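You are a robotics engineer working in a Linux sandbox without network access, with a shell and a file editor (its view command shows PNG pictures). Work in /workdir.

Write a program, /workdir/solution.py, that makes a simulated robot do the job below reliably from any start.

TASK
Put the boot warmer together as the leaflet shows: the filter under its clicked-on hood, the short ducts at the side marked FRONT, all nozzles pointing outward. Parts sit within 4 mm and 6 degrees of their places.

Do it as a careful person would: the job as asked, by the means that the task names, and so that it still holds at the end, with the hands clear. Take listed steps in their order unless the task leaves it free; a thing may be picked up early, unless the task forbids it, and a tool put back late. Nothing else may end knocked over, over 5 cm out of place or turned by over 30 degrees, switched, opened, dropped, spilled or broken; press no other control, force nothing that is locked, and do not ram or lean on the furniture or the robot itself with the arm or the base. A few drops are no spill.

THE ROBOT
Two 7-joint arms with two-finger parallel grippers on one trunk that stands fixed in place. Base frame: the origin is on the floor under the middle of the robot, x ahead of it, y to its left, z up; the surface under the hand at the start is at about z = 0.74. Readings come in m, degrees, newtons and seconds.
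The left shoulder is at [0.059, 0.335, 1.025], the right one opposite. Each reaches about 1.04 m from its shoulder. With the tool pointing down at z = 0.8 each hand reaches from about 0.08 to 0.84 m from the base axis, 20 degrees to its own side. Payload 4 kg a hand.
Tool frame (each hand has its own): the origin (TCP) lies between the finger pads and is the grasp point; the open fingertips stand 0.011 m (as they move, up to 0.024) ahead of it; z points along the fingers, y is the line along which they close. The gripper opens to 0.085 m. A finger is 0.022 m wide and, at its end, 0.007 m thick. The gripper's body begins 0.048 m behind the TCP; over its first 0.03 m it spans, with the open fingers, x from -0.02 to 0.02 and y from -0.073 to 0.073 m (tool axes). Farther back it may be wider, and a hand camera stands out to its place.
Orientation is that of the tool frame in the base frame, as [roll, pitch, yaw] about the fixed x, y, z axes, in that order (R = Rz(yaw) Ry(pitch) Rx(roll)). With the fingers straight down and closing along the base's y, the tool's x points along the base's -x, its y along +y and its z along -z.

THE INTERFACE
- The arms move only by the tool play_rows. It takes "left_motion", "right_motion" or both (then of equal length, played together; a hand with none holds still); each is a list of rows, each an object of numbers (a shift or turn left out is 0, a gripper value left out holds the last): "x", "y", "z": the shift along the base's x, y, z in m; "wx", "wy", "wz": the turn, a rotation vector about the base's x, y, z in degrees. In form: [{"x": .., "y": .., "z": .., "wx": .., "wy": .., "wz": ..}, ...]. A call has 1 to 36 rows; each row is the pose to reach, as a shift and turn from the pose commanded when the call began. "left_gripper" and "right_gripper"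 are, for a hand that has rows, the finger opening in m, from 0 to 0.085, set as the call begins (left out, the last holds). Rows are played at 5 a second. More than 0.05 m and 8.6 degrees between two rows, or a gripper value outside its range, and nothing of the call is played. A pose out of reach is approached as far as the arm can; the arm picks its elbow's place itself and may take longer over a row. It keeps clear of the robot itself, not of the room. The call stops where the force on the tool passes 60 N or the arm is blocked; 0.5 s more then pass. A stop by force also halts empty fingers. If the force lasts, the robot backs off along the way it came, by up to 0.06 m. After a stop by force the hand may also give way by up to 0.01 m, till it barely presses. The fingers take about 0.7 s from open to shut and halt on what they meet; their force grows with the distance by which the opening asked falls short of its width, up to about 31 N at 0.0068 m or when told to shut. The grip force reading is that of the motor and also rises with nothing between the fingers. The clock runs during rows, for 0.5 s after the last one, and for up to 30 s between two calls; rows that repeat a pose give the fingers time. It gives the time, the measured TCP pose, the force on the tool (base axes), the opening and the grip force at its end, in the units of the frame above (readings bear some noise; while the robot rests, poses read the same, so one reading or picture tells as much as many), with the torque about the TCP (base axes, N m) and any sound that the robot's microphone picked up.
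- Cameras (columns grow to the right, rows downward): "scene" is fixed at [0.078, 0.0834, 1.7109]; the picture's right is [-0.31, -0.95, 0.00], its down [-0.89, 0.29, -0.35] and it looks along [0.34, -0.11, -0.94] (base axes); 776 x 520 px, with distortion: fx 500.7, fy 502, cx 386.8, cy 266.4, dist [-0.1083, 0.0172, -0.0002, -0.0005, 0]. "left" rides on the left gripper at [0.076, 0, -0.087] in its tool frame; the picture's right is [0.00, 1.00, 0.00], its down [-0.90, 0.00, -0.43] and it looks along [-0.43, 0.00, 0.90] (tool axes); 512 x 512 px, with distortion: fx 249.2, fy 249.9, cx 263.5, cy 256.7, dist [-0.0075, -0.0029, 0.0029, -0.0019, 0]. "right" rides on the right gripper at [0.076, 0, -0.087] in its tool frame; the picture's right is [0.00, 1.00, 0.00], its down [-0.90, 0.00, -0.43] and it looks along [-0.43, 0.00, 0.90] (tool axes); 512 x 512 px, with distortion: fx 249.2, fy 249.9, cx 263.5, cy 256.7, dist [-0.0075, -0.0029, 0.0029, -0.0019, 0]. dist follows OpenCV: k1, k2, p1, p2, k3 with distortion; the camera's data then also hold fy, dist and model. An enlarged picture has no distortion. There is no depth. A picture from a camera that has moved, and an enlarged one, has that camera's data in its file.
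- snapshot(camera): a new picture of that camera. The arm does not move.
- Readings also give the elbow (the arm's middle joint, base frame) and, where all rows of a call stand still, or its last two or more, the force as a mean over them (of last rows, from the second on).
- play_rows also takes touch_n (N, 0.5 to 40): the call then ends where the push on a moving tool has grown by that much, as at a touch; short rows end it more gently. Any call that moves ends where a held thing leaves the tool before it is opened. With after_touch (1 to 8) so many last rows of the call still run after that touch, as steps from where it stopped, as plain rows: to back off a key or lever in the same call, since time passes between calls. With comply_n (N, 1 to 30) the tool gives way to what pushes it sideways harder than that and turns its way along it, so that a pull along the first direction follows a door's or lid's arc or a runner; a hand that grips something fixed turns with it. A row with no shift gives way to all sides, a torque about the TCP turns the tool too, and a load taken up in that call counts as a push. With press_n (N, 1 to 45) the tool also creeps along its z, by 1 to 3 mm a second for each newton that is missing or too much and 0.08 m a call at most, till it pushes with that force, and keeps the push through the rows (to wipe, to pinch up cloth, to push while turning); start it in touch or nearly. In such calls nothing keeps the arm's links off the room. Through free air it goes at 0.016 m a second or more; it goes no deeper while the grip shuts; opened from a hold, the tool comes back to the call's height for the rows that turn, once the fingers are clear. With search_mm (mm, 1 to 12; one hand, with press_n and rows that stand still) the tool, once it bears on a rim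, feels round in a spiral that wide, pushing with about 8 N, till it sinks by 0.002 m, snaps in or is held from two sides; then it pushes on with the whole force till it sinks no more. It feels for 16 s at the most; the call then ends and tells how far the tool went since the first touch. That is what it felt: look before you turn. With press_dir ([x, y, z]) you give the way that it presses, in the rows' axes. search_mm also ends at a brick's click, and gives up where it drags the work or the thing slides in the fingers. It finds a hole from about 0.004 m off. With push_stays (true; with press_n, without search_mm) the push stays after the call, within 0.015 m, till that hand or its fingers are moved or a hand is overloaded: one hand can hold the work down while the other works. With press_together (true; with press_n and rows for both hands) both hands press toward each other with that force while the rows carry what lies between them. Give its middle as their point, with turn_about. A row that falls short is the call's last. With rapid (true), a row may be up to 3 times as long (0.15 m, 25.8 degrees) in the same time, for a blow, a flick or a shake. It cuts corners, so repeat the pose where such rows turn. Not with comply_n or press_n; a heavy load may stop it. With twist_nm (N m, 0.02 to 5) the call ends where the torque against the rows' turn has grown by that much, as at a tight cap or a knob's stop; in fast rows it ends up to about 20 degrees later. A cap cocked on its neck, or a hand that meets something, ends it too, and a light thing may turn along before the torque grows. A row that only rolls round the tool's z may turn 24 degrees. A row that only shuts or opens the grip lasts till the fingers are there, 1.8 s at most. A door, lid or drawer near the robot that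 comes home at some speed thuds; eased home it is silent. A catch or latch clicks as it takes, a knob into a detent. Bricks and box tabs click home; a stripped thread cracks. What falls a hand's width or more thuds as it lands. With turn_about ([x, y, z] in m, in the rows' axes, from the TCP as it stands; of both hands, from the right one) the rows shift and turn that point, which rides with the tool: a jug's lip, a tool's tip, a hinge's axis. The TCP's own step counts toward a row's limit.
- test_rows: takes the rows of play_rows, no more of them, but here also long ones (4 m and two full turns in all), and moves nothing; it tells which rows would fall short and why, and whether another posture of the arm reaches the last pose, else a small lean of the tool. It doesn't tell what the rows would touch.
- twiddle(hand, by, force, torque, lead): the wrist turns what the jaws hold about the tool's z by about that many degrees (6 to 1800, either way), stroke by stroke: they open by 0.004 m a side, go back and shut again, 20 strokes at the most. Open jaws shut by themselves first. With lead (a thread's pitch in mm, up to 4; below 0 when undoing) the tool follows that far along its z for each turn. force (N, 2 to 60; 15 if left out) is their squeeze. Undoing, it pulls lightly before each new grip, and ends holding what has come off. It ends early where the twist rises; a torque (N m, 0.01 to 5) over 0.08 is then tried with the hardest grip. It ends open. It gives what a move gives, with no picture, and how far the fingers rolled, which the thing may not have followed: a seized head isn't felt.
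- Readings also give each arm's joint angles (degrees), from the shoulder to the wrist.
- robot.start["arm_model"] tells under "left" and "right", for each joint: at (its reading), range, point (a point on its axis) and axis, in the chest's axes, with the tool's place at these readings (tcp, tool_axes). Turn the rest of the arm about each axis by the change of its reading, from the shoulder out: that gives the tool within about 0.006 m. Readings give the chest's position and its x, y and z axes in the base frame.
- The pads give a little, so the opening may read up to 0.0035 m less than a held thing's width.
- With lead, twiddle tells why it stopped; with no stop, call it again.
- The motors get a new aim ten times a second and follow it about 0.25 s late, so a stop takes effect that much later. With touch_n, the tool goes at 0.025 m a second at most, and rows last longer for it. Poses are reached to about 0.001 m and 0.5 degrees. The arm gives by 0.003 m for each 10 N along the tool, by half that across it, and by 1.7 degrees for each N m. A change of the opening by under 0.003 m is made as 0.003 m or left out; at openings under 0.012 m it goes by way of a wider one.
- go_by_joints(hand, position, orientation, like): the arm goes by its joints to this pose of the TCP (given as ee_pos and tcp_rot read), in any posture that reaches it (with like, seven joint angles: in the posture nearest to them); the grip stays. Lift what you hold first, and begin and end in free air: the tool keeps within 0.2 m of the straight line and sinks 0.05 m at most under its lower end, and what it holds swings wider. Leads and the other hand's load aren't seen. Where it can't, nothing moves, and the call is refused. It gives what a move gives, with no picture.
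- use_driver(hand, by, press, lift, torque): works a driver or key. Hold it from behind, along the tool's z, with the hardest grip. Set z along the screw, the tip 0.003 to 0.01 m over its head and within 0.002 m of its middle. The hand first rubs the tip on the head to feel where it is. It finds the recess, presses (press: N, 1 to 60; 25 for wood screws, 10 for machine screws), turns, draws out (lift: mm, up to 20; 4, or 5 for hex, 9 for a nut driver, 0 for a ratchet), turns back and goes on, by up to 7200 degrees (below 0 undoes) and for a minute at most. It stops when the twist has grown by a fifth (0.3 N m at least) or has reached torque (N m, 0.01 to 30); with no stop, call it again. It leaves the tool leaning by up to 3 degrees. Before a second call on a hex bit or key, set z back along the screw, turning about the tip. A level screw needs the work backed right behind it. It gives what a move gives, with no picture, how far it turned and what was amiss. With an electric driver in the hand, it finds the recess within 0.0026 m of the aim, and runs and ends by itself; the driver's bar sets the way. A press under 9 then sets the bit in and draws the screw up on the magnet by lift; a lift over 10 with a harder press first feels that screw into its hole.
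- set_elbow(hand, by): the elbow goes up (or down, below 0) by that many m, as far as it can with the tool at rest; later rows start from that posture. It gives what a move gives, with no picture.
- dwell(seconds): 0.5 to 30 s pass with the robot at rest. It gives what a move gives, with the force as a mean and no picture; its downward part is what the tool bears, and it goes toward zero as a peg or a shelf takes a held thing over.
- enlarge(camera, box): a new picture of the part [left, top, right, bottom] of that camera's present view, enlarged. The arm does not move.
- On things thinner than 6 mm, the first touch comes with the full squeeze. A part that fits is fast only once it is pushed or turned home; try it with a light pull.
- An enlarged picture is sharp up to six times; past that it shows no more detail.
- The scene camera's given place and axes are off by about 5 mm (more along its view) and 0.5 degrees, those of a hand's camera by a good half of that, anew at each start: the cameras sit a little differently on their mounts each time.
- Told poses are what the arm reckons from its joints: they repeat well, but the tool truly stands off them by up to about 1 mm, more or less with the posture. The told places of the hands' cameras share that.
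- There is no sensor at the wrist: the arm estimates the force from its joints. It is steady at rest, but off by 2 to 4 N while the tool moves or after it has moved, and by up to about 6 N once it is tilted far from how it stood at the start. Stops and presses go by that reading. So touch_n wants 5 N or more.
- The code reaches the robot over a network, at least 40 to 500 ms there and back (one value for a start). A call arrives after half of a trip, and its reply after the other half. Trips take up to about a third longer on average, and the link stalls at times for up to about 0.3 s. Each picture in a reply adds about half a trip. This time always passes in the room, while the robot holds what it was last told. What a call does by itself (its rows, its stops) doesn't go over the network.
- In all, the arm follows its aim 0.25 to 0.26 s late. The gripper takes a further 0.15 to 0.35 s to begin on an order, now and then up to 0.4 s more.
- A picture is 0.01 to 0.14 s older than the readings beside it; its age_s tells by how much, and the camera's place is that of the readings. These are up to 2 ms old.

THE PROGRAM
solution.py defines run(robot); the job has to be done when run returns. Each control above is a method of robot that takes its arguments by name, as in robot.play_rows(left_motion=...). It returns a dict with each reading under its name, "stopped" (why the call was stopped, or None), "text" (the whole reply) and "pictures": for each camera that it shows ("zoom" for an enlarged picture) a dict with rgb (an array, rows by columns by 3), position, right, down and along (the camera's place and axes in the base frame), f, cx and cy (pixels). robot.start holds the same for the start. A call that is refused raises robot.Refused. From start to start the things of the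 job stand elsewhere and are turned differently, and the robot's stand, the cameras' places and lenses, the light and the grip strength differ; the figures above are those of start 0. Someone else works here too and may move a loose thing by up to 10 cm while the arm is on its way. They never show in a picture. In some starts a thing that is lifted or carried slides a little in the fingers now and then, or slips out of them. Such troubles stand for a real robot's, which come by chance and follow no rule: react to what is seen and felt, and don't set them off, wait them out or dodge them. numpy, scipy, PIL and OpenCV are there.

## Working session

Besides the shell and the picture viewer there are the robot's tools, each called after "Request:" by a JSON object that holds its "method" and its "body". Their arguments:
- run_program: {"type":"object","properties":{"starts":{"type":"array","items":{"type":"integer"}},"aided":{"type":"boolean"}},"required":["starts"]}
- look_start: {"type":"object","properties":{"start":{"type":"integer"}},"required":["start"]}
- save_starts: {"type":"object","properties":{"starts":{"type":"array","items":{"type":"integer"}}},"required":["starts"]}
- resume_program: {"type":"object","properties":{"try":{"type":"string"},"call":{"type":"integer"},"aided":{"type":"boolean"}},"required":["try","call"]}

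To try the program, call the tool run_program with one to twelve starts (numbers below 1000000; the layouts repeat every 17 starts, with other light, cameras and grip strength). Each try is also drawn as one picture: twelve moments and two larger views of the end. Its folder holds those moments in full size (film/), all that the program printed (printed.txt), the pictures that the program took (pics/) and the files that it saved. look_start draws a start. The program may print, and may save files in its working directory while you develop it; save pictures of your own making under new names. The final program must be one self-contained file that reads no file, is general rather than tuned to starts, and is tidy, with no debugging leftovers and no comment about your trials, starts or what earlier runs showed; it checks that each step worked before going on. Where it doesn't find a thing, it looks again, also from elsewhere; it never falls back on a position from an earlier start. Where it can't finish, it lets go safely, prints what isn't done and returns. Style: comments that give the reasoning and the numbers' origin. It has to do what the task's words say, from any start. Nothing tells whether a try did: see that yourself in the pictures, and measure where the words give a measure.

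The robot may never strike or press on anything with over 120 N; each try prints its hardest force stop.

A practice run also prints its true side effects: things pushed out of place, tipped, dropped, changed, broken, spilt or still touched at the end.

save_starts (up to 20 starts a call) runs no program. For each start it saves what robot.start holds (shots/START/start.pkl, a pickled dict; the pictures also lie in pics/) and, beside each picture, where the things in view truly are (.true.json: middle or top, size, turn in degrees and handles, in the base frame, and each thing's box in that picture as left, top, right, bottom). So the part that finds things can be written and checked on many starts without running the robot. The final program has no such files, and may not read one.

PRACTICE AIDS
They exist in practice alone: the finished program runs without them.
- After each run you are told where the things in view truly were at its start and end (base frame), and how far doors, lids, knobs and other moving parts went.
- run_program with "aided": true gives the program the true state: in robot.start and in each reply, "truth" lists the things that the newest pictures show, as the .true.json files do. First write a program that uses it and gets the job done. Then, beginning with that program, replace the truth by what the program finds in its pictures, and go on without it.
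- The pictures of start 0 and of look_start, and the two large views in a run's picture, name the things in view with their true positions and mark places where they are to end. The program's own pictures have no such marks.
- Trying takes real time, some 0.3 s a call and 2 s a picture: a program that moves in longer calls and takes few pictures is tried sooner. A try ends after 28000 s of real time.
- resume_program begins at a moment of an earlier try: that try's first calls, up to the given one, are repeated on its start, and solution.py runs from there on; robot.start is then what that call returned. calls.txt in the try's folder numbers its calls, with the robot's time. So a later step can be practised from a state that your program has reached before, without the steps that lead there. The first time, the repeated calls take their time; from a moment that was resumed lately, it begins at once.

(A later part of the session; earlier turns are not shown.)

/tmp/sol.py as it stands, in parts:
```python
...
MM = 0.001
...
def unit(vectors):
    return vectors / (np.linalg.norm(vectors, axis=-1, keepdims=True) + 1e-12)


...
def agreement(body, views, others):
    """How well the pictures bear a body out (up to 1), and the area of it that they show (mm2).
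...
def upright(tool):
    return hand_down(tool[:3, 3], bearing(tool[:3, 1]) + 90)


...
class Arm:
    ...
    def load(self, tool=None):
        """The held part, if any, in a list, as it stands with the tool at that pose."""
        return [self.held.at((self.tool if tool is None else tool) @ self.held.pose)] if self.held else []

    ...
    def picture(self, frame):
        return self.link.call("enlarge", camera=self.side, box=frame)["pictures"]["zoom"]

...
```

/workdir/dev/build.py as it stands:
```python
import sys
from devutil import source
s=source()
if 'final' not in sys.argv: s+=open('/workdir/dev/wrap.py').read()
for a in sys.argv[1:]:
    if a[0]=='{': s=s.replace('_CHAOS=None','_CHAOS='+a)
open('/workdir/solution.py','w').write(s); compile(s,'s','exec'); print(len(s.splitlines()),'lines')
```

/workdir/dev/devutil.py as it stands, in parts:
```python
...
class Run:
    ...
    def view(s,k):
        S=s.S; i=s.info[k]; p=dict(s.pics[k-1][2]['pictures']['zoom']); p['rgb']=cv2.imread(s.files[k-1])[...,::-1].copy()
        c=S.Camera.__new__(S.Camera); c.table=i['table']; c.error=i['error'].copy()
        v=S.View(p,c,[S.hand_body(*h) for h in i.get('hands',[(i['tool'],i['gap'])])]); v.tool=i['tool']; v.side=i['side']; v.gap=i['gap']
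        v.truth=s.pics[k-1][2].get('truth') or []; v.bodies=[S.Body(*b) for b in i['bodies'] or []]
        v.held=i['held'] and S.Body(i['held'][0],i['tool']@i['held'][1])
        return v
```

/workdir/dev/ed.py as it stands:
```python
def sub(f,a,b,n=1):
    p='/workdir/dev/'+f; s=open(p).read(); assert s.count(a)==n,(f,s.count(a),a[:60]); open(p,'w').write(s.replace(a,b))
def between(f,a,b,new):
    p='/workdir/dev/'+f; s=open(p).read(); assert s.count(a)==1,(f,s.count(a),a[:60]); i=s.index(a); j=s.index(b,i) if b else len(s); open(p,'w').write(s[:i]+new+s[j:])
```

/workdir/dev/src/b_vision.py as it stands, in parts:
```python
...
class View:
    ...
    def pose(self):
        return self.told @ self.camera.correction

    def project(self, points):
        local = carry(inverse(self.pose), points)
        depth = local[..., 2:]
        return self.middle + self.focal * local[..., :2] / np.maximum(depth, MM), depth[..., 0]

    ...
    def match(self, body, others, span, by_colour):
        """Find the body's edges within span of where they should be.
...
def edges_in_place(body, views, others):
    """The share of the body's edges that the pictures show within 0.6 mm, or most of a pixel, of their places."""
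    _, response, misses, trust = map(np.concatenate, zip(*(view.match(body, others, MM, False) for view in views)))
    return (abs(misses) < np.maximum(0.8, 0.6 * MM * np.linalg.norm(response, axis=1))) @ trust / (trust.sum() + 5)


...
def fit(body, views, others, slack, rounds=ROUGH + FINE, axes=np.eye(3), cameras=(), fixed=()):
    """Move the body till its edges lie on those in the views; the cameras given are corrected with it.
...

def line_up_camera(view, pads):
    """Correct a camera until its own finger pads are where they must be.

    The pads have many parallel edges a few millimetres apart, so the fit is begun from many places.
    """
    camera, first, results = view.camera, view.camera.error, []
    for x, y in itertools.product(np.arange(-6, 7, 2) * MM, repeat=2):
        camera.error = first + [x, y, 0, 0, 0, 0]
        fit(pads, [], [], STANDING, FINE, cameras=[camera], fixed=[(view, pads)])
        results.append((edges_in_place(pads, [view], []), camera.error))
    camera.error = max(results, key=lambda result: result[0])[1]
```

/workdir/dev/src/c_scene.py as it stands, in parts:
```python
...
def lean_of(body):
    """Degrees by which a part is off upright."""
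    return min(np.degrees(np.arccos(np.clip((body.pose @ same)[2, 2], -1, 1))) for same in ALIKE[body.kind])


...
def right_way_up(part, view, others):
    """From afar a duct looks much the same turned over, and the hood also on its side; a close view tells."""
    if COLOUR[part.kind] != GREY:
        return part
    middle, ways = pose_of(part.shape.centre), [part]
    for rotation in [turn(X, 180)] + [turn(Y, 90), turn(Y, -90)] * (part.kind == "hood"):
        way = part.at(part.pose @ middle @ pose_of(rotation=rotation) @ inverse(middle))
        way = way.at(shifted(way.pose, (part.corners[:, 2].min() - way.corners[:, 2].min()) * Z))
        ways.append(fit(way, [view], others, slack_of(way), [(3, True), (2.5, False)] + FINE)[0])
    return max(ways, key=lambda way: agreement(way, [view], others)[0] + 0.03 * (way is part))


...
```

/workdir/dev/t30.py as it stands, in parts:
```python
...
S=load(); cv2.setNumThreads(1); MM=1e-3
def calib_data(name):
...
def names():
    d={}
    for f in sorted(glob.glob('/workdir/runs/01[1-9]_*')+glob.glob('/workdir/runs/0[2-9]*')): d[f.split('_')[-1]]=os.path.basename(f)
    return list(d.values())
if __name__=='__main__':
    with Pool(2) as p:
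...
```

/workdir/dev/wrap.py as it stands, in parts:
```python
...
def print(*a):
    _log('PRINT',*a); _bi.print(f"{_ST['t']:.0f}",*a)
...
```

```bash
cd /workdir/dev && cp -r src src_v5 && python3 - <<'EOF'
from ed import *
s=open('src/b_vision.py').read()
i=s.index('def line_up_camera')
s=s[:i]+'''def line_up_camera(view, pads):
    """Shift a camera to where its own finger pads' edges lie best on those in its picture.

    The pads have many parallel edges a few millimetres apart, which trap a fit, so every shift is tried.
    """
    points, response = view.match(pads, [], MM, False)[:2]
    axes = view.pose[:3, :3]
    slopes = np.stack(np.gradient(cv2.GaussianBlur(np.log(view.rgb + 30), (0, 0), 1.5), axis=(1, 0)), -1)
    shifts = np.mgrid[-8:8.1:0.5, -8:8.1:0.5, -4:5].reshape(3, -1).T * MM
    pixels = view.project(points - (shifts @ axes.T)[:, None])[0].round().astype(int).clip(0, len(slopes) - 1)
    steepness = np.einsum("spck,pk->spc", slopes[pixels[..., 1], pixels[..., 0]], unit(response @ axes[:, :2]))
    # The root keeps one strong edge from outweighing many faint ones.
    scores = np.sqrt(np.linalg.norm(steepness, axis=-1)).mean(1)
    view.camera.error = view.camera.error + [*shifts[scores.argmax()], 0, 0, 0]
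'''
open('src/b_vision.py','w').write(s)
EOF
python3 build.py && cat > t33.py <<'EOF'
from t30 import *
def one(name):
    R,cams,pads,en,base=calib_data(name)
    rounds=[(7,False),(4,False),(2,False)]+S.FINE
    base=S.fit(base,en,[],S.STANDING,rounds,cameras=cams)[0]; out=[]
    for v,b in pads: S.line_up_camera(v,b)
    e0=[c.error.copy() for c in cams]
    res=[]
    for rr in (rounds,):
        for c,e in zip(cams,e0): c.error=e.copy()
        b2=S.fit(base,en,[],S.STANDING,rr,cameras=cams,fixed=pads)[0]
        for (v,b),e in zip(pads,e0):
            c=v.camera
            fin=c.error.copy()
            S.line_up_camera(v,b); d=(c.error-fin)[:3]*1e3; c.error=fin
            out.append(f"{(e/S.IN_SI)[:3].round(1).tolist()}->{(fin/S.IN_SI).round(1).tolist()} again {d.round(1).tolist()} eip {S.edges_in_place(b,[v],[]):.2f}".replace(', ',','))
    return name[9:]+' '+' | '.join(out)
if __name__=='__main__':
  with Pool(2) as p:
    for o in p.imap(one,names()): print(o)
EOF
OMP_NUM_THREADS=1 python3 t33.py
```

```text
1913 lines
17 [-1.5,0.3,-2.6]->[-1.2,0.6,-1.3,0.1,-0.2,-0.3] again [0.0,0.0,0.0] eip 0.91 | [-0.9,3.2,2.0]->[-0.6,3.8,2.2,-0.2,-0.1,-0.1] again [0.0,-1.0,0.0] eip 0.73
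19 [-0.7,-0.2,0.7]->[-0.9,0.0,0.7,0.3,-0.1,-0.1] again [0.0,0.0,0.0] eip 0.84 | [-3.6,-0.3,-5.6]->[-3.2,0.3,-4.5,-0.0,0.3,-0.2] again [0.0,-0.5,0.0] eip 0.82
22 [1.5,-0.1,0.7]->[1.7,0.3,0.1,0.0,0.0,-0.0] again [0.0,-0.5,0.0] eip 0.85 | [1.1,1.4,-0.1]->[1.2,1.6,-0.1,-0.2,0.1,-0.1] again [0.0,0.0,0.0] eip 0.77
26 [0.2,1.3,-1.3]->[0.5,1.7,-0.3,-0.0,0.0,0.1] again [0.0,0.0,-1.0] eip 0.79 | [-0.3,-0.9,2.2]->[-0.7,-0.6,2.6,0.0,0.2,-0.1] again [0.0,0.0,0.0] eip 0.75
18 [2.5,0.1,-4.1]->[2.7,0.3,-4.0,-0.0,-0.2,0.3] again [0.0,-0.5,-1.0] eip 0.84 | [1.4,1.5,-3.1]->[1.2,2.2,-2.8,0.0,-0.1,-0.2] again [0.0,0.0,-1.0] eip 0.85
20 [-1.0,2.3,0.3]->[-1.5,2.7,0.4,-0.2,0.0,0.3] again [0.0,-0.5,0.0] eip 0.82 | [-0.7,-1.4,1.1]->[-0.7,-0.6,0.4,-0.0,-0.3,-0.1] again [0.0,-0.5,0.0] eip 0.74
21 [-2.7,2.4,2.1]->[-2.5,2.7,3.1,0.0,-0.1,0.2] again [0.0,-0.5,-1.0] eip 0.87 | [2.4,0.2,1.7]->[2.4,0.6,1.9,0.1,0.1,0.0] again [0.0,0.0,0.0] eip 0.65
23 [1.6,2.3,4.1]->[1.0,2.7,4.8,0.2,-0.1,0.3] again [0.0,-0.5,-1.0] eip 0.88 | [2.1,2.0,-4.8]->[2.3,2.6,-5.0,0.2,0.4,0.1] again [0.0,-1.0,0.0] eip 0.70
24 [-2.4,2.0,-6.1]->[-2.6,2.0,-4.4,-0.2,0.1,-0.4] again [0.0,0.0,-2.0] eip 0.76 | [0.6,0.8,3.0]->[0.7,1.6,3.0,0.2,0.3,0.2] again [0.0,-0.5,0.0] eip 0.75
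25 [2.8,3.8,3.3]->[2.7,4.1,3.3,0.0,-0.3,0.2] again [0.0,-0.5,0.0] eip 0.90 | [-0.6,1.3,-1.2]->[0.2,2.2,-0.6,0.2,-0.0,-0.0] again [0.0,-0.5,0.0] eip 0.73
28 [-2.2,0.2,-0.2]->[-1.8,0.9,0.9,0.3,0.0,-0.4] again [0.0,-0.5,-1.0] eip 0.77 | [-1.8,1.6,-1.2]->[-1.7,2.0,0.7,-0.1,0.2,-0.2] again [0.0,-0.5,-1.0] eip 0.88
31 [-1.9,1.7,6.8]->[-1.6,2.0,8.0,0.2,0.1,-0.1] again [0.0,0.0,-1.0] eip 0.77 | [-0.8,0.9,6.2]->[-1.1,1.6,6.5,-0.1,0.6,-0.3] again [0.0,-0.5,0.0] eip 0.77
27 [-1.9,2.3,-4.7]->[-2.0,2.6,-4.4,0.1,-0.2,0.2] again [0.0,0.0,0.0] eip 0.81 | [-2.1,0.9,4.6]->[-2.4,1.3,5.0,0.0,0.3,0.0] again [0.0,0.0,0.0] eip 0.82
29 [1.2,2.5,-5.4]->[1.3,2.8,-5.3,-0.3,-0.3,0.2] again [0.0,0.0,0.0] eip 0.93 | [-1.4,0.8,-0.7]->[-1.6,1.2,-0.5,-0.0,0.2,0.1] again [0.0,-0.5,0.0] eip 0.80
30 [-1.3,0.4,2.1]->[-2.2,1.1,2.9,0.2,0.4,0.3] again [0.0,-0.5,0.0] eip 0.79 | [-0.1,-1.8,4.8]->[0.2,-1.2,5.6,-0.1,0.2,0.3] again [0.0,-0.5,-1.0] eip 0.85
32 [2.7,4.1,-2.7]->[2.7,4.5,-1.7,0.0,-0.1,0.2] again [0.0,0.0,-1.0] eip 0.75 | [2.5,1.4,-1.1]->[2.0,2.0,-0.4,0.1,-0.2,-0.1] again [0.0,0.0,-1.0] eip 0.82
```

```bash
cd /workdir/dev && python3 - <<'EOF'
from ed import *
sub('src/c_scene.py','''    return max(ways, key=lambda way: agreement(way, [view], others)[0] + 0.03 * (way is part))''','''    # The scores waver by some 0.05, so a doubt goes to the earlier finding and to a part that stands upright.
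    return max(ways, key=lambda way: agreement(way, [view], others)[0] + 0.03 * (way is part) + 0.07 * (lean_of(way) < 1))''')
EOF
cat t24.py; cat calls.py; cat sumlog.sh; cat wrap.py; python3 t24.py '016_*'; grep -n "" /workdir/runs/016_start29/log.txt | sed -n 1,60p | cut -c1-200
```

```text
import pickle,numpy as np,glob
from devutil import *
for d in sorted(glob.glob(sys.argv[1])):
    rec=pickle.load(open(d+'/rec.pkl','rb'))['rec']; last={}; now={}
    for i,(name,k,r) in enumerate(rec):
        now.update(r or {})
        for t in (r or {}).get('truth') or []:
            if t['name'] in('filter hood','boot warmer base','charcoal filter'):
                o=last.get(t['name']); c=np.array(t['centre'])
                if o and np.linalg.norm(c-o[0])>.006 and abs(c[2]-o[0][2])<.002 and c[2]<.77: print(d[-11:],t['name'],o,'->',c,t['yaw'],now.get('t'),i+1,now.get('left_ee_pos'),now.get('right_ee_pos'))
                last[t['name']]=(c,t['yaw'],now.get('t'),i+1)
from devutil import *
S=load(); R=Run(S,sys.argv[1]); a,b=int(sys.argv[2]),int(sys.argv[3])
for n in range(a,b+1):
    name,k,r=R.rec[n-1]
    if name!='play_rows': print(n,name,k); continue
    h='left' if 'left_motion' in k else 'right'; m=k[h+'_motion']
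    f=lambda w:[round(w[c]*(1e3 if len(c)==1 else 1),1) for c in('x','y','z','wx','wy','wz')]
    print(n,h,len(m),'first',f(m[0]),'last',f(m[-1]),{a:b for a,b in k.items() if 'motion' not in a})
    if r:
        t=tool_of(S,r,h); p=S.posture(h,t)
        print('    ->',r['t'],r[h+'_ee_pos'],r[h+'_tcp_rot'],'j',r[h+'_joint angles'],'model len/bend/roll',np.round(p[1],3),np.round(p[2:]),r['stopped'])
        if 'text' in sys.argv: print(r['text'])
#!/bin/bash
# summary of a run number
for d in /workdir/runs/$1_*; do echo "== $(basename $d) $(grep -c PLAN $d/log.txt) plans, $(grep -c search_mm $d/log.txt) searches, $(grep -c '  held' $d/log.txt) looks, $(grep -c REFUSED $d/log.txt) refused; $(tail -1 $d/log.txt)"; grep "PRINT\|Traceback\|Error" $d/log.txt | grep -v "is put together" | cut -c1-150 | head -${2:-8}; done


# ================= development logging (not part of the final program) =================
import pickle as _pk, time as _tm, traceback as _tb, builtins as _bi
_LOG=open('log.txt','w'); _REC=[]; _T0=_tm.time(); _ST={'t':0,'truth':None,'pic':0}
_KIND={'boot warmer base':'base','long air duct':'long duct','short air duct':'short duct','orange nozzle':'nozzle','charcoal filter':'filter','filter hood':'hood'}
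def _log(*a):
    _LOG.write(f"[{_ST['t']:6.1f} c{len(_REC)} p{_ST['pic']}] "+' '.join(str(x) for x in a)+'\n'); _LOG.flush()
def print(*a):
    _log('PRINT',*a); _bi.print(f"{_ST['t']:.0f}",*a)
def _r(v,k=1e3,d=1): return np.round(np.asarray(v,float)*k,d).tolist()
def _vs(b):
    T=[t for t in _ST['truth'] or [] if _KIND.get(t['name'])==b.kind]
    if not T: return ''
    t=min(T,key=lambda t:np.linalg.norm(np.array(t['centre'])-b.centre))
    return f"vs truth {_r(b.centre-t['centre'])} yaw {(bearing(b.pose[:3,0])-t['yaw']+90)%180-90:.1f} lean {lean_of(b):.1f}/{t['tilt']}"
class _Robot:
    def __init__(s,r): s._r=r; s.start=r.start; s.Refused=r.Refused
    def __getattr__(s,name):
        f=getattr(s._r,name)
        def call(**k):
            try: r=f(**k)
            except s.Refused as e:
                _log('REFUSED',name,e); _REC.append((name,k,None)); raise
            _ST['t']=r.get('t',_ST['t'])
            if r.get('truth'): _ST['truth']=r['truth']+[t for t in _ST['truth'] or [] if not any(u['name']==t['name'] and np.linalg.norm(np.subtract(u['centre'],t['centre']))<.03 for u in r['truth'])][:15]
            q={a:b for a,b in r.items() if a!='pictures'}
            if r.get('pictures'):
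                _ST['pic']+=1
                q['pictures']={c:{a:b for a,b in p.items() if a!='rgb'} for c,p in r['pictures'].items()}
            _REC.append((name,k,q))
            if name!='play_rows' and (r.get('heard') or r['stopped']): _log('  ',name,r['stopped'],r.get('heard'))
            if name=='play_rows' and ((r['stopped'] and 'as much as was asked' not in r['stopped']) or r.get('heard') or 'press_n' in k):
                h='left' if 'left_motion' in k else 'right'
                _log('   play',{a:b for a,b in k.items() if 'motion' not in a},'z',_r(r[h+'_ee_pos']),'F',r[h+'_contact_force'],(r['stopped'] or '')[:90],'HEARD '+str(r['heard']) if r.get('heard') else '',[l[:150] for l in r['text'].split('\n') if 'first touch' in l] or '')
            return r
        return call
def _hook(owner,name,after=None,before=None):
    f=owner[name] if isinstance(owner,dict) else getattr(owner,name)
    def g(*a,**k):
        c=before(*a,**k) if before else None
        r=f(*a,**k)
        if after: after(r,c,*a,**k)
        return r
    if isinstance(owner,dict): owner[name]=g
    else: setattr(owner,name,g)
_SC=[]
_hook(globals(),'agreement',lambda r,c,*a:_SC.append(round(float(r[0]),2)))
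def _tilt(t): return int(round(np.degrees(np.arcsin(-t[2,0]))))
_hook(Job,'next_plan',lambda r,c,j,place:_log(f'PLAN place {place}',r[0].part.kind,'direct' if r[1] else 'DETOUR',r[0].side,'w',_r(r[0].grip.width),'tilt',_tilt(r[0].part.pose@r[0].grip.pose),_tilt(r[0].goal.pose@r[0].grip.pose),'from',_r(r[0].part.centre,d=0),f'lean {lean_of(r[0].part):.0f}','to',_r(r[0].goal.centre,d=0),f'lean {lean_of(r[0].goal):.0f}',f'real {_tm.time()-_T0:.0f}'))
def _clr(*a,**k): _SC.clear()
_hook(globals(),'refit',lambda r,c,b,*a,**k:_log('  refit',b.kind,_r(r.centre-b.centre),f'{apart(r.pose,b.pose)[1]:.1f}',_SC[-3:],_vs(r)),_clr)
def _held(r,c,j,arm,v):
    _log('  held',_r(arm.held.centre-c.centre),'turn',_r(turn_between(c.pose,arm.held.pose),1),'n',(len(_SC)-9)//2,max(_SC[:9]),_SC[9:11],_vs(arm.load()[0]))
def _held0(j,arm,v): _SC.clear(); return arm.held
_hook(globals(),'offset',lambda r,c,a,b:_ST.__setitem__('off',(_r(a.centre-b.centre),round(float(r[1]),1))))
_hook(Job,'find_held',_held,_held0)
_hook(Arm,'feel_to',lambda r,c,arm,g:_log('  feel',_r(r),'F',arm.reading('contact_force')))
_hook(Arm,'set_gap',lambda r,c,arm,g:g==0 and _log('  gap',_r(arm.gap)))
def _sw(r,c,arm,g):
    j=np.array(arm.reading('joint angles')); m=posture(arm.side,arm.tool)[2]
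    if abs(j-m).max()>25: _log('  swing',arm.side,j.round(),m.round())
_hook(Arm,'swing_over',_sw)
_hook(Scene,'stray_area',lambda r,c,*a:_log('  stray',int(r)) if r>150 else None)
def _seated(r,c,g,views,o):
    if len(views)<=2: _log('  seated?',g.kind,_SC[-1],_ST['off'],r is not None and _vs(r))
    else: _ST.setdefault('ss',[]).append(_SC[-1] if r else -_SC[-1])
_hook(globals(),'seated_fit',_seated)
_hook(Scene,'__init__',lambda r,c,s,views,far,b,e:_log('SCENE',len(views),'views; base',_r(b.centre),f'{bearing(b.pose[:3,0]):.1f}','seated',sorted(s.seated),_ST['ss'][-10:],'loose',' '.join(f"{p.kind[:2]}{_r(p.centre,d=0)}{int(lean_of(p))}/{float(agreement(p,views,s.bodies(but=p))[0]):.2f}".replace('.0,',',').replace('.0]',']').replace(' ','') for p in s.loose)))
_PADS=[]
_hook(globals(),'line_up_camera',lambda r,c,v,p:_PADS.append((v,p)))
_hook(Job,'calibrate',lambda r,c,j:_log('CAL',[_r(a.camera.error/IN_SI,1,2) for a in j.arms.values()],[round(float(edges_in_place(p,[v],[])),2) for v,p in _PADS[-2:]]))
_hook(globals(),'right_way_up',lambda r,c,p,*a:COLOUR[p.kind]==GREY and _wayup(_SC[-(4 if p.kind=='hood' else 2):]))
def _wayup(s):
    if max(s[1:])>s[0]-.1: _log('  way up',s)
def _look(r,c,arm,*b):
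    j=_ST.get('job'); sc=j and j.scene
    _ST.setdefault('views',{})[_ST['pic']]=dict(side=arm.side,tool=arm.tool,gap=arm.gap,hands=[(a.tool,a.gap) for a in j.arms.values()],error=arm.camera.error.copy(),table=arm.camera.table,held=arm.held and (arm.held.kind,arm.held.pose),loads=[(x.kind,x.pose) for a in j.arms.values() for x in a.load()],bodies=sc and [(x.kind,x.pose) for x in sc.bodies()],seated=sc and list(sc.seated),call=len(_REC))
_hook(Arm,'picture_of',_look)
_CHAOS=None
def _chaos(robot):
    rng=np.random.default_rng(int(abs(robot.start['left_ee_pos'][0])*1e4+robot.start['pictures']['scene']['f']*100)); left=dict(_CHAOS)
    trav=Arm.travel; pick=Job.pick
    def travel(arm,goal,sky):
        k=arm.held and arm.held.kind; j=_ST['job']
        if k and sky.min()<.9 and left.get(k,0)>0 and j.direct_now and rng.uniform()<left[k]:
            left[k]-=1; fol=arm.follow
            def cut(poses,gap=None):
                del arm.follow
                n=max(2,int(len(poses)*rng.uniform(.1,.7))); poses=poses[:n]; t=poses[-1]
                fol(poses+[t]*2)
                tip=t@pose_of(rotation=turn(Y if rng.uniform()<.6 else X,rng.choice([-1,1])*rng.uniform(12,25)))
                if GRID.headroom(arm.moving(tip),sky)>.01:
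                    with contextlib.suppress(Trouble): arm.move(tip)
                arm.held=None; arm.set_gap(.085); _log('CHAOS drop',k,_r(arm.tool[:3,3]))
                raise Trouble('dropped on purpose')
            arm.follow=cut
        return trav(arm,goal,sky)
    def pk(j,arm,plan):
        if left.get('moved',0)>0 and rng.uniform()<.15:
            left['moved']-=1; a=rng.uniform(0,360); d=rng.uniform(.015,.1)*turn(Z,a)@X
            plan.part.pose=shifted(plan.part.pose,d); _log('CHAOS belief',plan.part.kind,_r(d))
        return pick(j,arm,plan)
    _hook(Job,'next_plan',lambda r,c,j,place:setattr(j,'direct_now',r[1]))
    ins=Job.insert; sg=Job.seat_goal; ptc=Arm.press_till_click; fill=Job.fill; ft=Arm.feel_to
    def insert(j,arm,place,goal):
        if place in left.get('base',[]):
            left['base']=[p for p in left['base'] if p!=place]; d=pose_of(rng.uniform(.02,.08)*turn(Z,rng.uniform(0,360))@X)
            j.scene.move_base(j.scene.base.at(d@j.scene.base.pose)); goal=goal.at(d@goal.pose); _log('CHAOS base',_r(d[:3,3]))
        if place==1 and left.get('soft'):
            mode=left['soft']; left['soft']=0; arm.press_till_click=lambda f:_log('CHAOS no press')
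            if mode==2:
                off=pose_of([0.0012*rng.choice([-1,1]),0.0012*rng.choice([-1,1]),0],turn(Z,rng.choice([-1,1])*rng.uniform(.5,1.5))); j.seat_goal=lambda p,l:(lambda g:g.at(g.pose@off))(sg(j,p,l)); _log('CHAOS off',_r(off[:3,3]))
            try: return ins(j,arm,place,goal)
            finally:
                del arm.press_till_click
                if mode==2: del j.seat_goal
        return ins(j,arm,place,goal)
    def fl(j,place):
        if place>left.get('last',99): raise KeyError('enough')
        return fill(j,place)
    if left.get('soft'): left['soft']=int(rng.integers(1,3)) if left['soft']==3 else left['soft']
    Job.insert=insert; Job.fill=fl
    Arm.travel=travel; Job.pick=pk
def run(robot):
    if _CHAOS: _chaos(robot)
    try:
        j=Job(_Robot(robot)); _ST['job']=j; j.assemble()
    except KeyError as e:
        _log(_tb.format_exc()[-100:])
    except Exception:
        _log(_tb.format_exc()); _bi.print(_tb.format_exc()[-600:])
    finally:
        _log('END real',round(_tm.time()-_T0))
        _pk.dump(dict(rec=_REC,views=_ST.get('views'),start={k:v for k,v in robot.start.items() if k!='pictures'}),open('rec.pkl','wb'))
1:[  91.0 c42 p18] CAL [[1.36, 2.79, -5.31, -0.29, -0.26, 0.2], [-1.58, 0.96, -0.61, -0.05, 0.22, 0.13]] [0.89, 0.78]
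2:[ 103.1 c46 p20] SCENE 6 views; base [534.3, 125.1, 770.0] -10.1 seated [] [-0.15, -0.13, -0.11, -0.13, -0.13, -0.13, -0.09, -0.02, -0.08, -0.06] loose no[382,271,784]0/0.83 no[481,-71,784]0/0.81 no
3:[ 103.1 c46 p20] PLAN place 0 filter direct left w 14.0 tilt 0 0 from [326.0, 166.0, 765.0] lean 0 to [534.0, 125.0, 787.0] lean 0 real 153
4:[ 157.5 c54 p22]   refit filter [-0.1, -0.1, -0.0] 0.2 [0.91, 0.91, 0.88] vs truth [-0.4, 0.4, -0.0] yaw 0.6 lean 0.0/0
5:[ 165.2 c58 p22]   feel -0.1 F [1.3, -0.5, -0.4]
6:[ 171.4 c62 p22]   gap 14.0
7:[ 173.1 c63 p22] CHAOS base [63.1, 1.7, 0.0]
8:[ 179.8 c67 p24] PRINT Looking again: the base is not as it was thought to be.
9:[ 211.1 c76 p25]   feel 17.4 F [1.0, 2.4, 2.5]
10:[ 290.2 c105 p33] SCENE 6 views; base [553.8, 123.7, 769.9] -11.8 seated [] [-0.18, -0.12, -0.12, -0.08, -0.09, -0.16, -0.08, -0.05, -0.06, -0.04] loose no[481,-71,784]0/0.80 no[382,271,784]0/0.80 
11:[ 290.2 c105 p33] PLAN place 0 filter direct left w 60.0 tilt 0 0 from [324.0, 169.0, 765.0] lean 0 to [554.0, 124.0, 787.0] lean 0 real 327
12:[ 347.7 c113 p35]   refit filter [0.2, -0.1, -0.0] 1.8 [0.92, 0.91, 0.93] vs truth [0.1, 0.6, -0.0] yaw -0.2 lean 0.0/0
13:[ 355.7 c117 p35]   feel -0.6 F [-0.3, 0.4, 1.1]
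14:[ 362.7 c121 p35]   gap 60.1
15:[ 368.1 c125 p37]   refit base [0.1, -0.2, -0.0] 0.0 [0.94, 0.94, 0.94] vs truth [-0.1, 0.5, 1.9] yaw 0.1 lean 0.0/0
16:[ 368.1 c126 p38]   held [-0.2, 0.2, 0.0] turn [0.1, 0.2, -0.2] n 3 0.77 [0.87, 0.66] vs truth [0.8, 0.3, 0.3] yaw -0.4 lean 0.5/1
17:[ 382.0 c131 p38]   feel 6.1 F [1.1, -1.0, 0.4]
18:[ 385.8 c135 p40]   seated? filter 0.93 ([0.4, 0.4, -0.5], 0.6) vs truth [0.3, -0.2, -0.1] yaw 0.0 lean 0.0/0
19:[ 385.8 c135 p40] PLAN place 1 hood direct left w 25.0 tilt 0 0 from [350.0, 92.0, 750.0] lean 0 to [554.0, 123.0, 806.0] lean 0 real 380
20:[ 420.7 c145 p42]   refit hood [-0.4, 0.5, -0.0] 0.4 [0.9, 0.9, 0.9] vs truth [0.6, 0.2, 0.5] yaw -0.2 lean 0.0/0
21:[ 428.8 c149 p42]   feel 0.1 F [-1.4, 2.3, 0.5]
22:[ 435.7 c153 p42]   gap 24.7
23:[ 442.3 c157 p44]   refit base [-0.2, 0.5, -0.0] 0.1 [0.76, 0.76, 0.68] vs truth [-0.2, 1.0, 1.9] yaw 0.2 lean 0.0/0
24:[ 442.3 c158 p45]   held [0.3, 0.1, 0.0] turn [0.0, -0.0, -0.0] n 3 0.86 [0.88, 0.69] vs truth [0.1, 0.5, 0.1] yaw 0.5 lean 0.2/0
25:[ 450.8 c160 p45]   feel 7.5 F [-0.6, -0.3, 1.9]
26:[ 450.8 c160 p45] CHAOS no press
27:[ 454.8 c164 p47]   seated? hood 0.89 ([0.6, -0.6, 1.5], 0.6) vs truth [0.1, -0.1, -1.5] yaw -0.1 lean 0.1/0
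28:[ 489.0 c176 p48]   feel 7.1 F [0.4, 0.9, 0.5]
29:[ 490.8 c177 p48]    play {'press_n': 20, 'press_dir': [0, 0, -1]} z [553.7, 123.8, 840.6] F [-4.7, 4.4, 18.4]  HEARD snap 
30:[ 492.5 c178 p48]    play {'press_n': 6, 'press_dir': [0, 0, -1]} z [553.7, 123.8, 840.7] F [-1.6, 2.7, 5.1]   
31:[ 494.2 c179 p48] PLAN place 2 long duct direct left w 32.6 tilt 0 0 from [552.0, 258.0, 801.0] lean 0 to [625.0, 152.0, 840.0] lean 0 real 447
32:[ 516.8 c189 p50]   refit long duct [-0.3, -0.5, 0.0] 0.5 [0.9, 0.91, 0.77] vs truth [0.2, 0.1, 0.5] yaw 0.3 lean 0.0/0
33:[ 523.3 c191 p50]   feel 0.0 F [1.3, 0.9, -0.9]
34:[ 529.6 c195 p50]   gap 32.8
35:[ 535.3 c199 p52]   refit base [0.3, -0.3, 0.0] 0.1 [0.92, 0.92, 0.92] vs truth [0.1, 0.7, 1.9] yaw 0.1 lean 0.0/0
36:[ 535.3 c200 p53]   held [0.0, 0.2, -0.0] turn [0.2, 0.1, -0.0] n 3 0.91 [0.76, 0.6] vs truth [-0.1, 0.6, -0.1] yaw -0.6 lean 0.1/0
37:[ 547.0 c204 p53]   feel 5.3 F [1.1, 0.4, -0.1]
38:[ 550.9 c208 p55]   seated? long duct 0.83 ([-0.1, 0.0, 0.3], 0.2) vs truth [0.2, 0.4, 0.4] yaw -0.0 lean 0.0/0
39:[ 550.9 c208 p55] PLAN place 3 long duct direct left w 32.6 tilt 0 0 from [620.0, -35.0, 800.0] lean 0 to [500.0, 178.0, 840.0] lean 0 real 491
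40:[ 582.1 c218 p57]   refit long duct [-0.5, -0.2, 0.0] 0.2 [0.89, 0.89, 0.61] vs truth [-0.1, 0.3, 0.5] yaw 0.4 lean 0.1/0
41:[ 588.6 c220 p57]   feel 0.0 F [1.2, 0.7, -1.1]
42:[ 595.2 c224 p57]   gap 32.5
43:[ 596.8 c225 p57] CHAOS base [34.3, -5.6, 0.0]
44:[ 601.1 c228 p59] PRINT Looking again: the base is not as it was thought to be.
45:[ 630.0 c236 p60]   feel 15.5 F [-0.5, 0.5, 0.2]
46:[ 709.2 c265 p68] SCENE 6 views; base [553.8, 123.5, 770.0] -11.9 seated [0, 1, 2] [-0.0, 0.86, 0.75, -0.15, -0.15, -0.19, -0.12, -0.05, -0.07, -0.06] loose no[481,-71,784]0/0.79 no[382,271,784]0/0
47:[ 709.2 c265 p68] PLAN place 3 long duct direct left w 44.6 tilt 0 0 from [621.0, -34.0, 800.0] lean 0 to [500.0, 178.0, 840.0] lean 0 real 635
48:[ 761.9 c273 p70]   refit long duct [-0.5, 0.0, 0.0] 0.6 [0.93, 0.94, 0.93] vs truth [0.6, 0.7, 0.5] yaw 0.5 lean 0.1/0
49:[ 771.5 c277 p70]   feel 0.2 F [-1.8, 1.2, -0.5]
50:[ 773.8 c278 p70]   gap 44.5
51:[ 781.5 c283 p72]   refit base [0.1, 0.3, 0.0] 0.0 [0.9, 0.9, 0.9] vs truth [-0.1, 0.8, 2.0] yaw 0.1 lean 0.0/0
52:[ 781.5 c284 p73]   held [0.3, 0.5, 0.0] turn [-0.4, -0.0, 0.2] n 3 0.77 [0.8, 0.75] vs truth [1.1, 0.5, 0.6] yaw 0.1 lean 0.5/1
53:[ 793.0 c288 p73]   feel 6.7 F [-0.3, 0.5, 0.1]
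54:[ 796.9 c292 p75]   seated? long duct 0.81 ([-0.0, -0.1, 0.2], 0.2) vs truth [-0.3, 0.0, 0.5] yaw 0.3 lean 0.1/0
55:[ 796.9 c292 p75] se KeyError('enough')
56:                                  ^^^^^^^^^^^^^^^^^^^^^^^^
57:KeyError: 'enough'
58:
59:[ 796.9 c292 p75] END real 692
```

```bash
cd /workdir/dev && python3 - <<'EOF'
import pickle,numpy as np
for run in ('016_start29','016_start27'):
    rec=pickle.load(open(f'/workdir/runs/{run}/rec.pkl','rb'))['rec']; now={}; last=None
    print(run)
    for i,(name,k,r) in enumerate(rec):
        now.update(r or {})
        for t in (r or {}).get('truth') or []:
            if t['name']=='boot warmer base':
                c=(np.round(np.array(t['centre'])*1e3).tolist(),round(t['yaw']))
                if last is None or c!=last[0]:
                    print(' ',last,'->',c,i+1,now.get('t'),now.get('left_ee_pos'),now.get('right_ee_pos'))
                last=(c,i+1,now.get('t'))
EOF
python3 calls.py 016_start29 63 68 | cut -c1-260
```

```text
016_start29
  None -> ([534.0, 125.0, 768.0], -10) 1 None None None
  (([534.0, 125.0, 768.0], -10), 63, 173.1) -> ([554.0, 123.0, 768.0], -12) 64 178.1 [0.5823, 0.1288, 0.8894] [0.3995, -0.3771, 1.0903]
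016_start27
  None -> ([468.0, -13.0, 768.0], -101) 1 None None None
  (([468.0, -13.0, 768.0], -101), 276, 689.6) -> ([484.0, 8.0, 768.0], -87) 277 694.0 [0.4293, 0.3905, 1.0901] [0.4903, 0.0934, 0.9335]
63 left 3 first [0.0, -0.1, 10.0, -0.0, -0.0, -0.0] last [0.0, -0.2, 30.0, -0.1, -0.1, -0.1] {}
    -> 173.1 [0.3253, 0.1668, 0.8354] [-180.0, 0.1, -48.3] j [-7.9, 32.7, -53.8, 127.0, 42.1, 40.4, -27.3] model len/bend/roll 0.338 [[  6.  25. -35. 128.  26.  34. -11.]] None
64 left 20 first [0.0, 0.0, 0.0, 0.0, 0.0, 0.0] last [257.0, -37.7, 54.5, 0.0, -0.1, 121.1] {}
    -> 178.1 [0.5823, 0.1288, 0.8894] [180.0, -0.2, 72.7] j [10.0, 43.5, -21.0, 74.6, 16.0, 64.7, -105.2] model len/bend/roll 0.589 [[  10.   43.  -21.   74.   16.   65. -106.]] None
65 left 4 first [15.1, -1.9, 0.5, -0.2, 0.0, 7.2] last [15.1, -1.9, 0.5, -0.2, 0.0, 7.2] {}
    -> 179.8 [0.5979, 0.1266, 0.8902] [179.8, -0.2, 79.7] j [11.2, 45.0, -18.8, 70.8, 14.7, 66.4, -110.4] model len/bend/roll 0.603 [[  11.   45.  -21.   71.   16.   67. -112.]] None
66 enlarge {'camera': 'left', 'box': [0, 0, 512, 512]}
67 enlarge {'camera': 'left', 'box': [164, 180, 356, 372]}
68 go_by_joints {'hand': 'right', 'position': [0.4, -0.6, 1.11], 'orientation': [180.0, 0.0, 0.0], 'like': [-62.62941196117369, 18.738593584929102, -36.501081516706684, 75.48883916171843, 11.01743513577936, 89.2716844116674, 27.466134010255082]}
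```

```bash
cd /workdir/dev && python3 build.py && grep -n "^_CHAOS" ../solution.py && grep -n "lean_of(way) < 1" ../solution.py | cut -c1-80
```

```text
1914 lines
1859:_CHAOS=None
854:    return max(ways, key=lambda way: agreement(way, [view], others)[0] + 0.0
```

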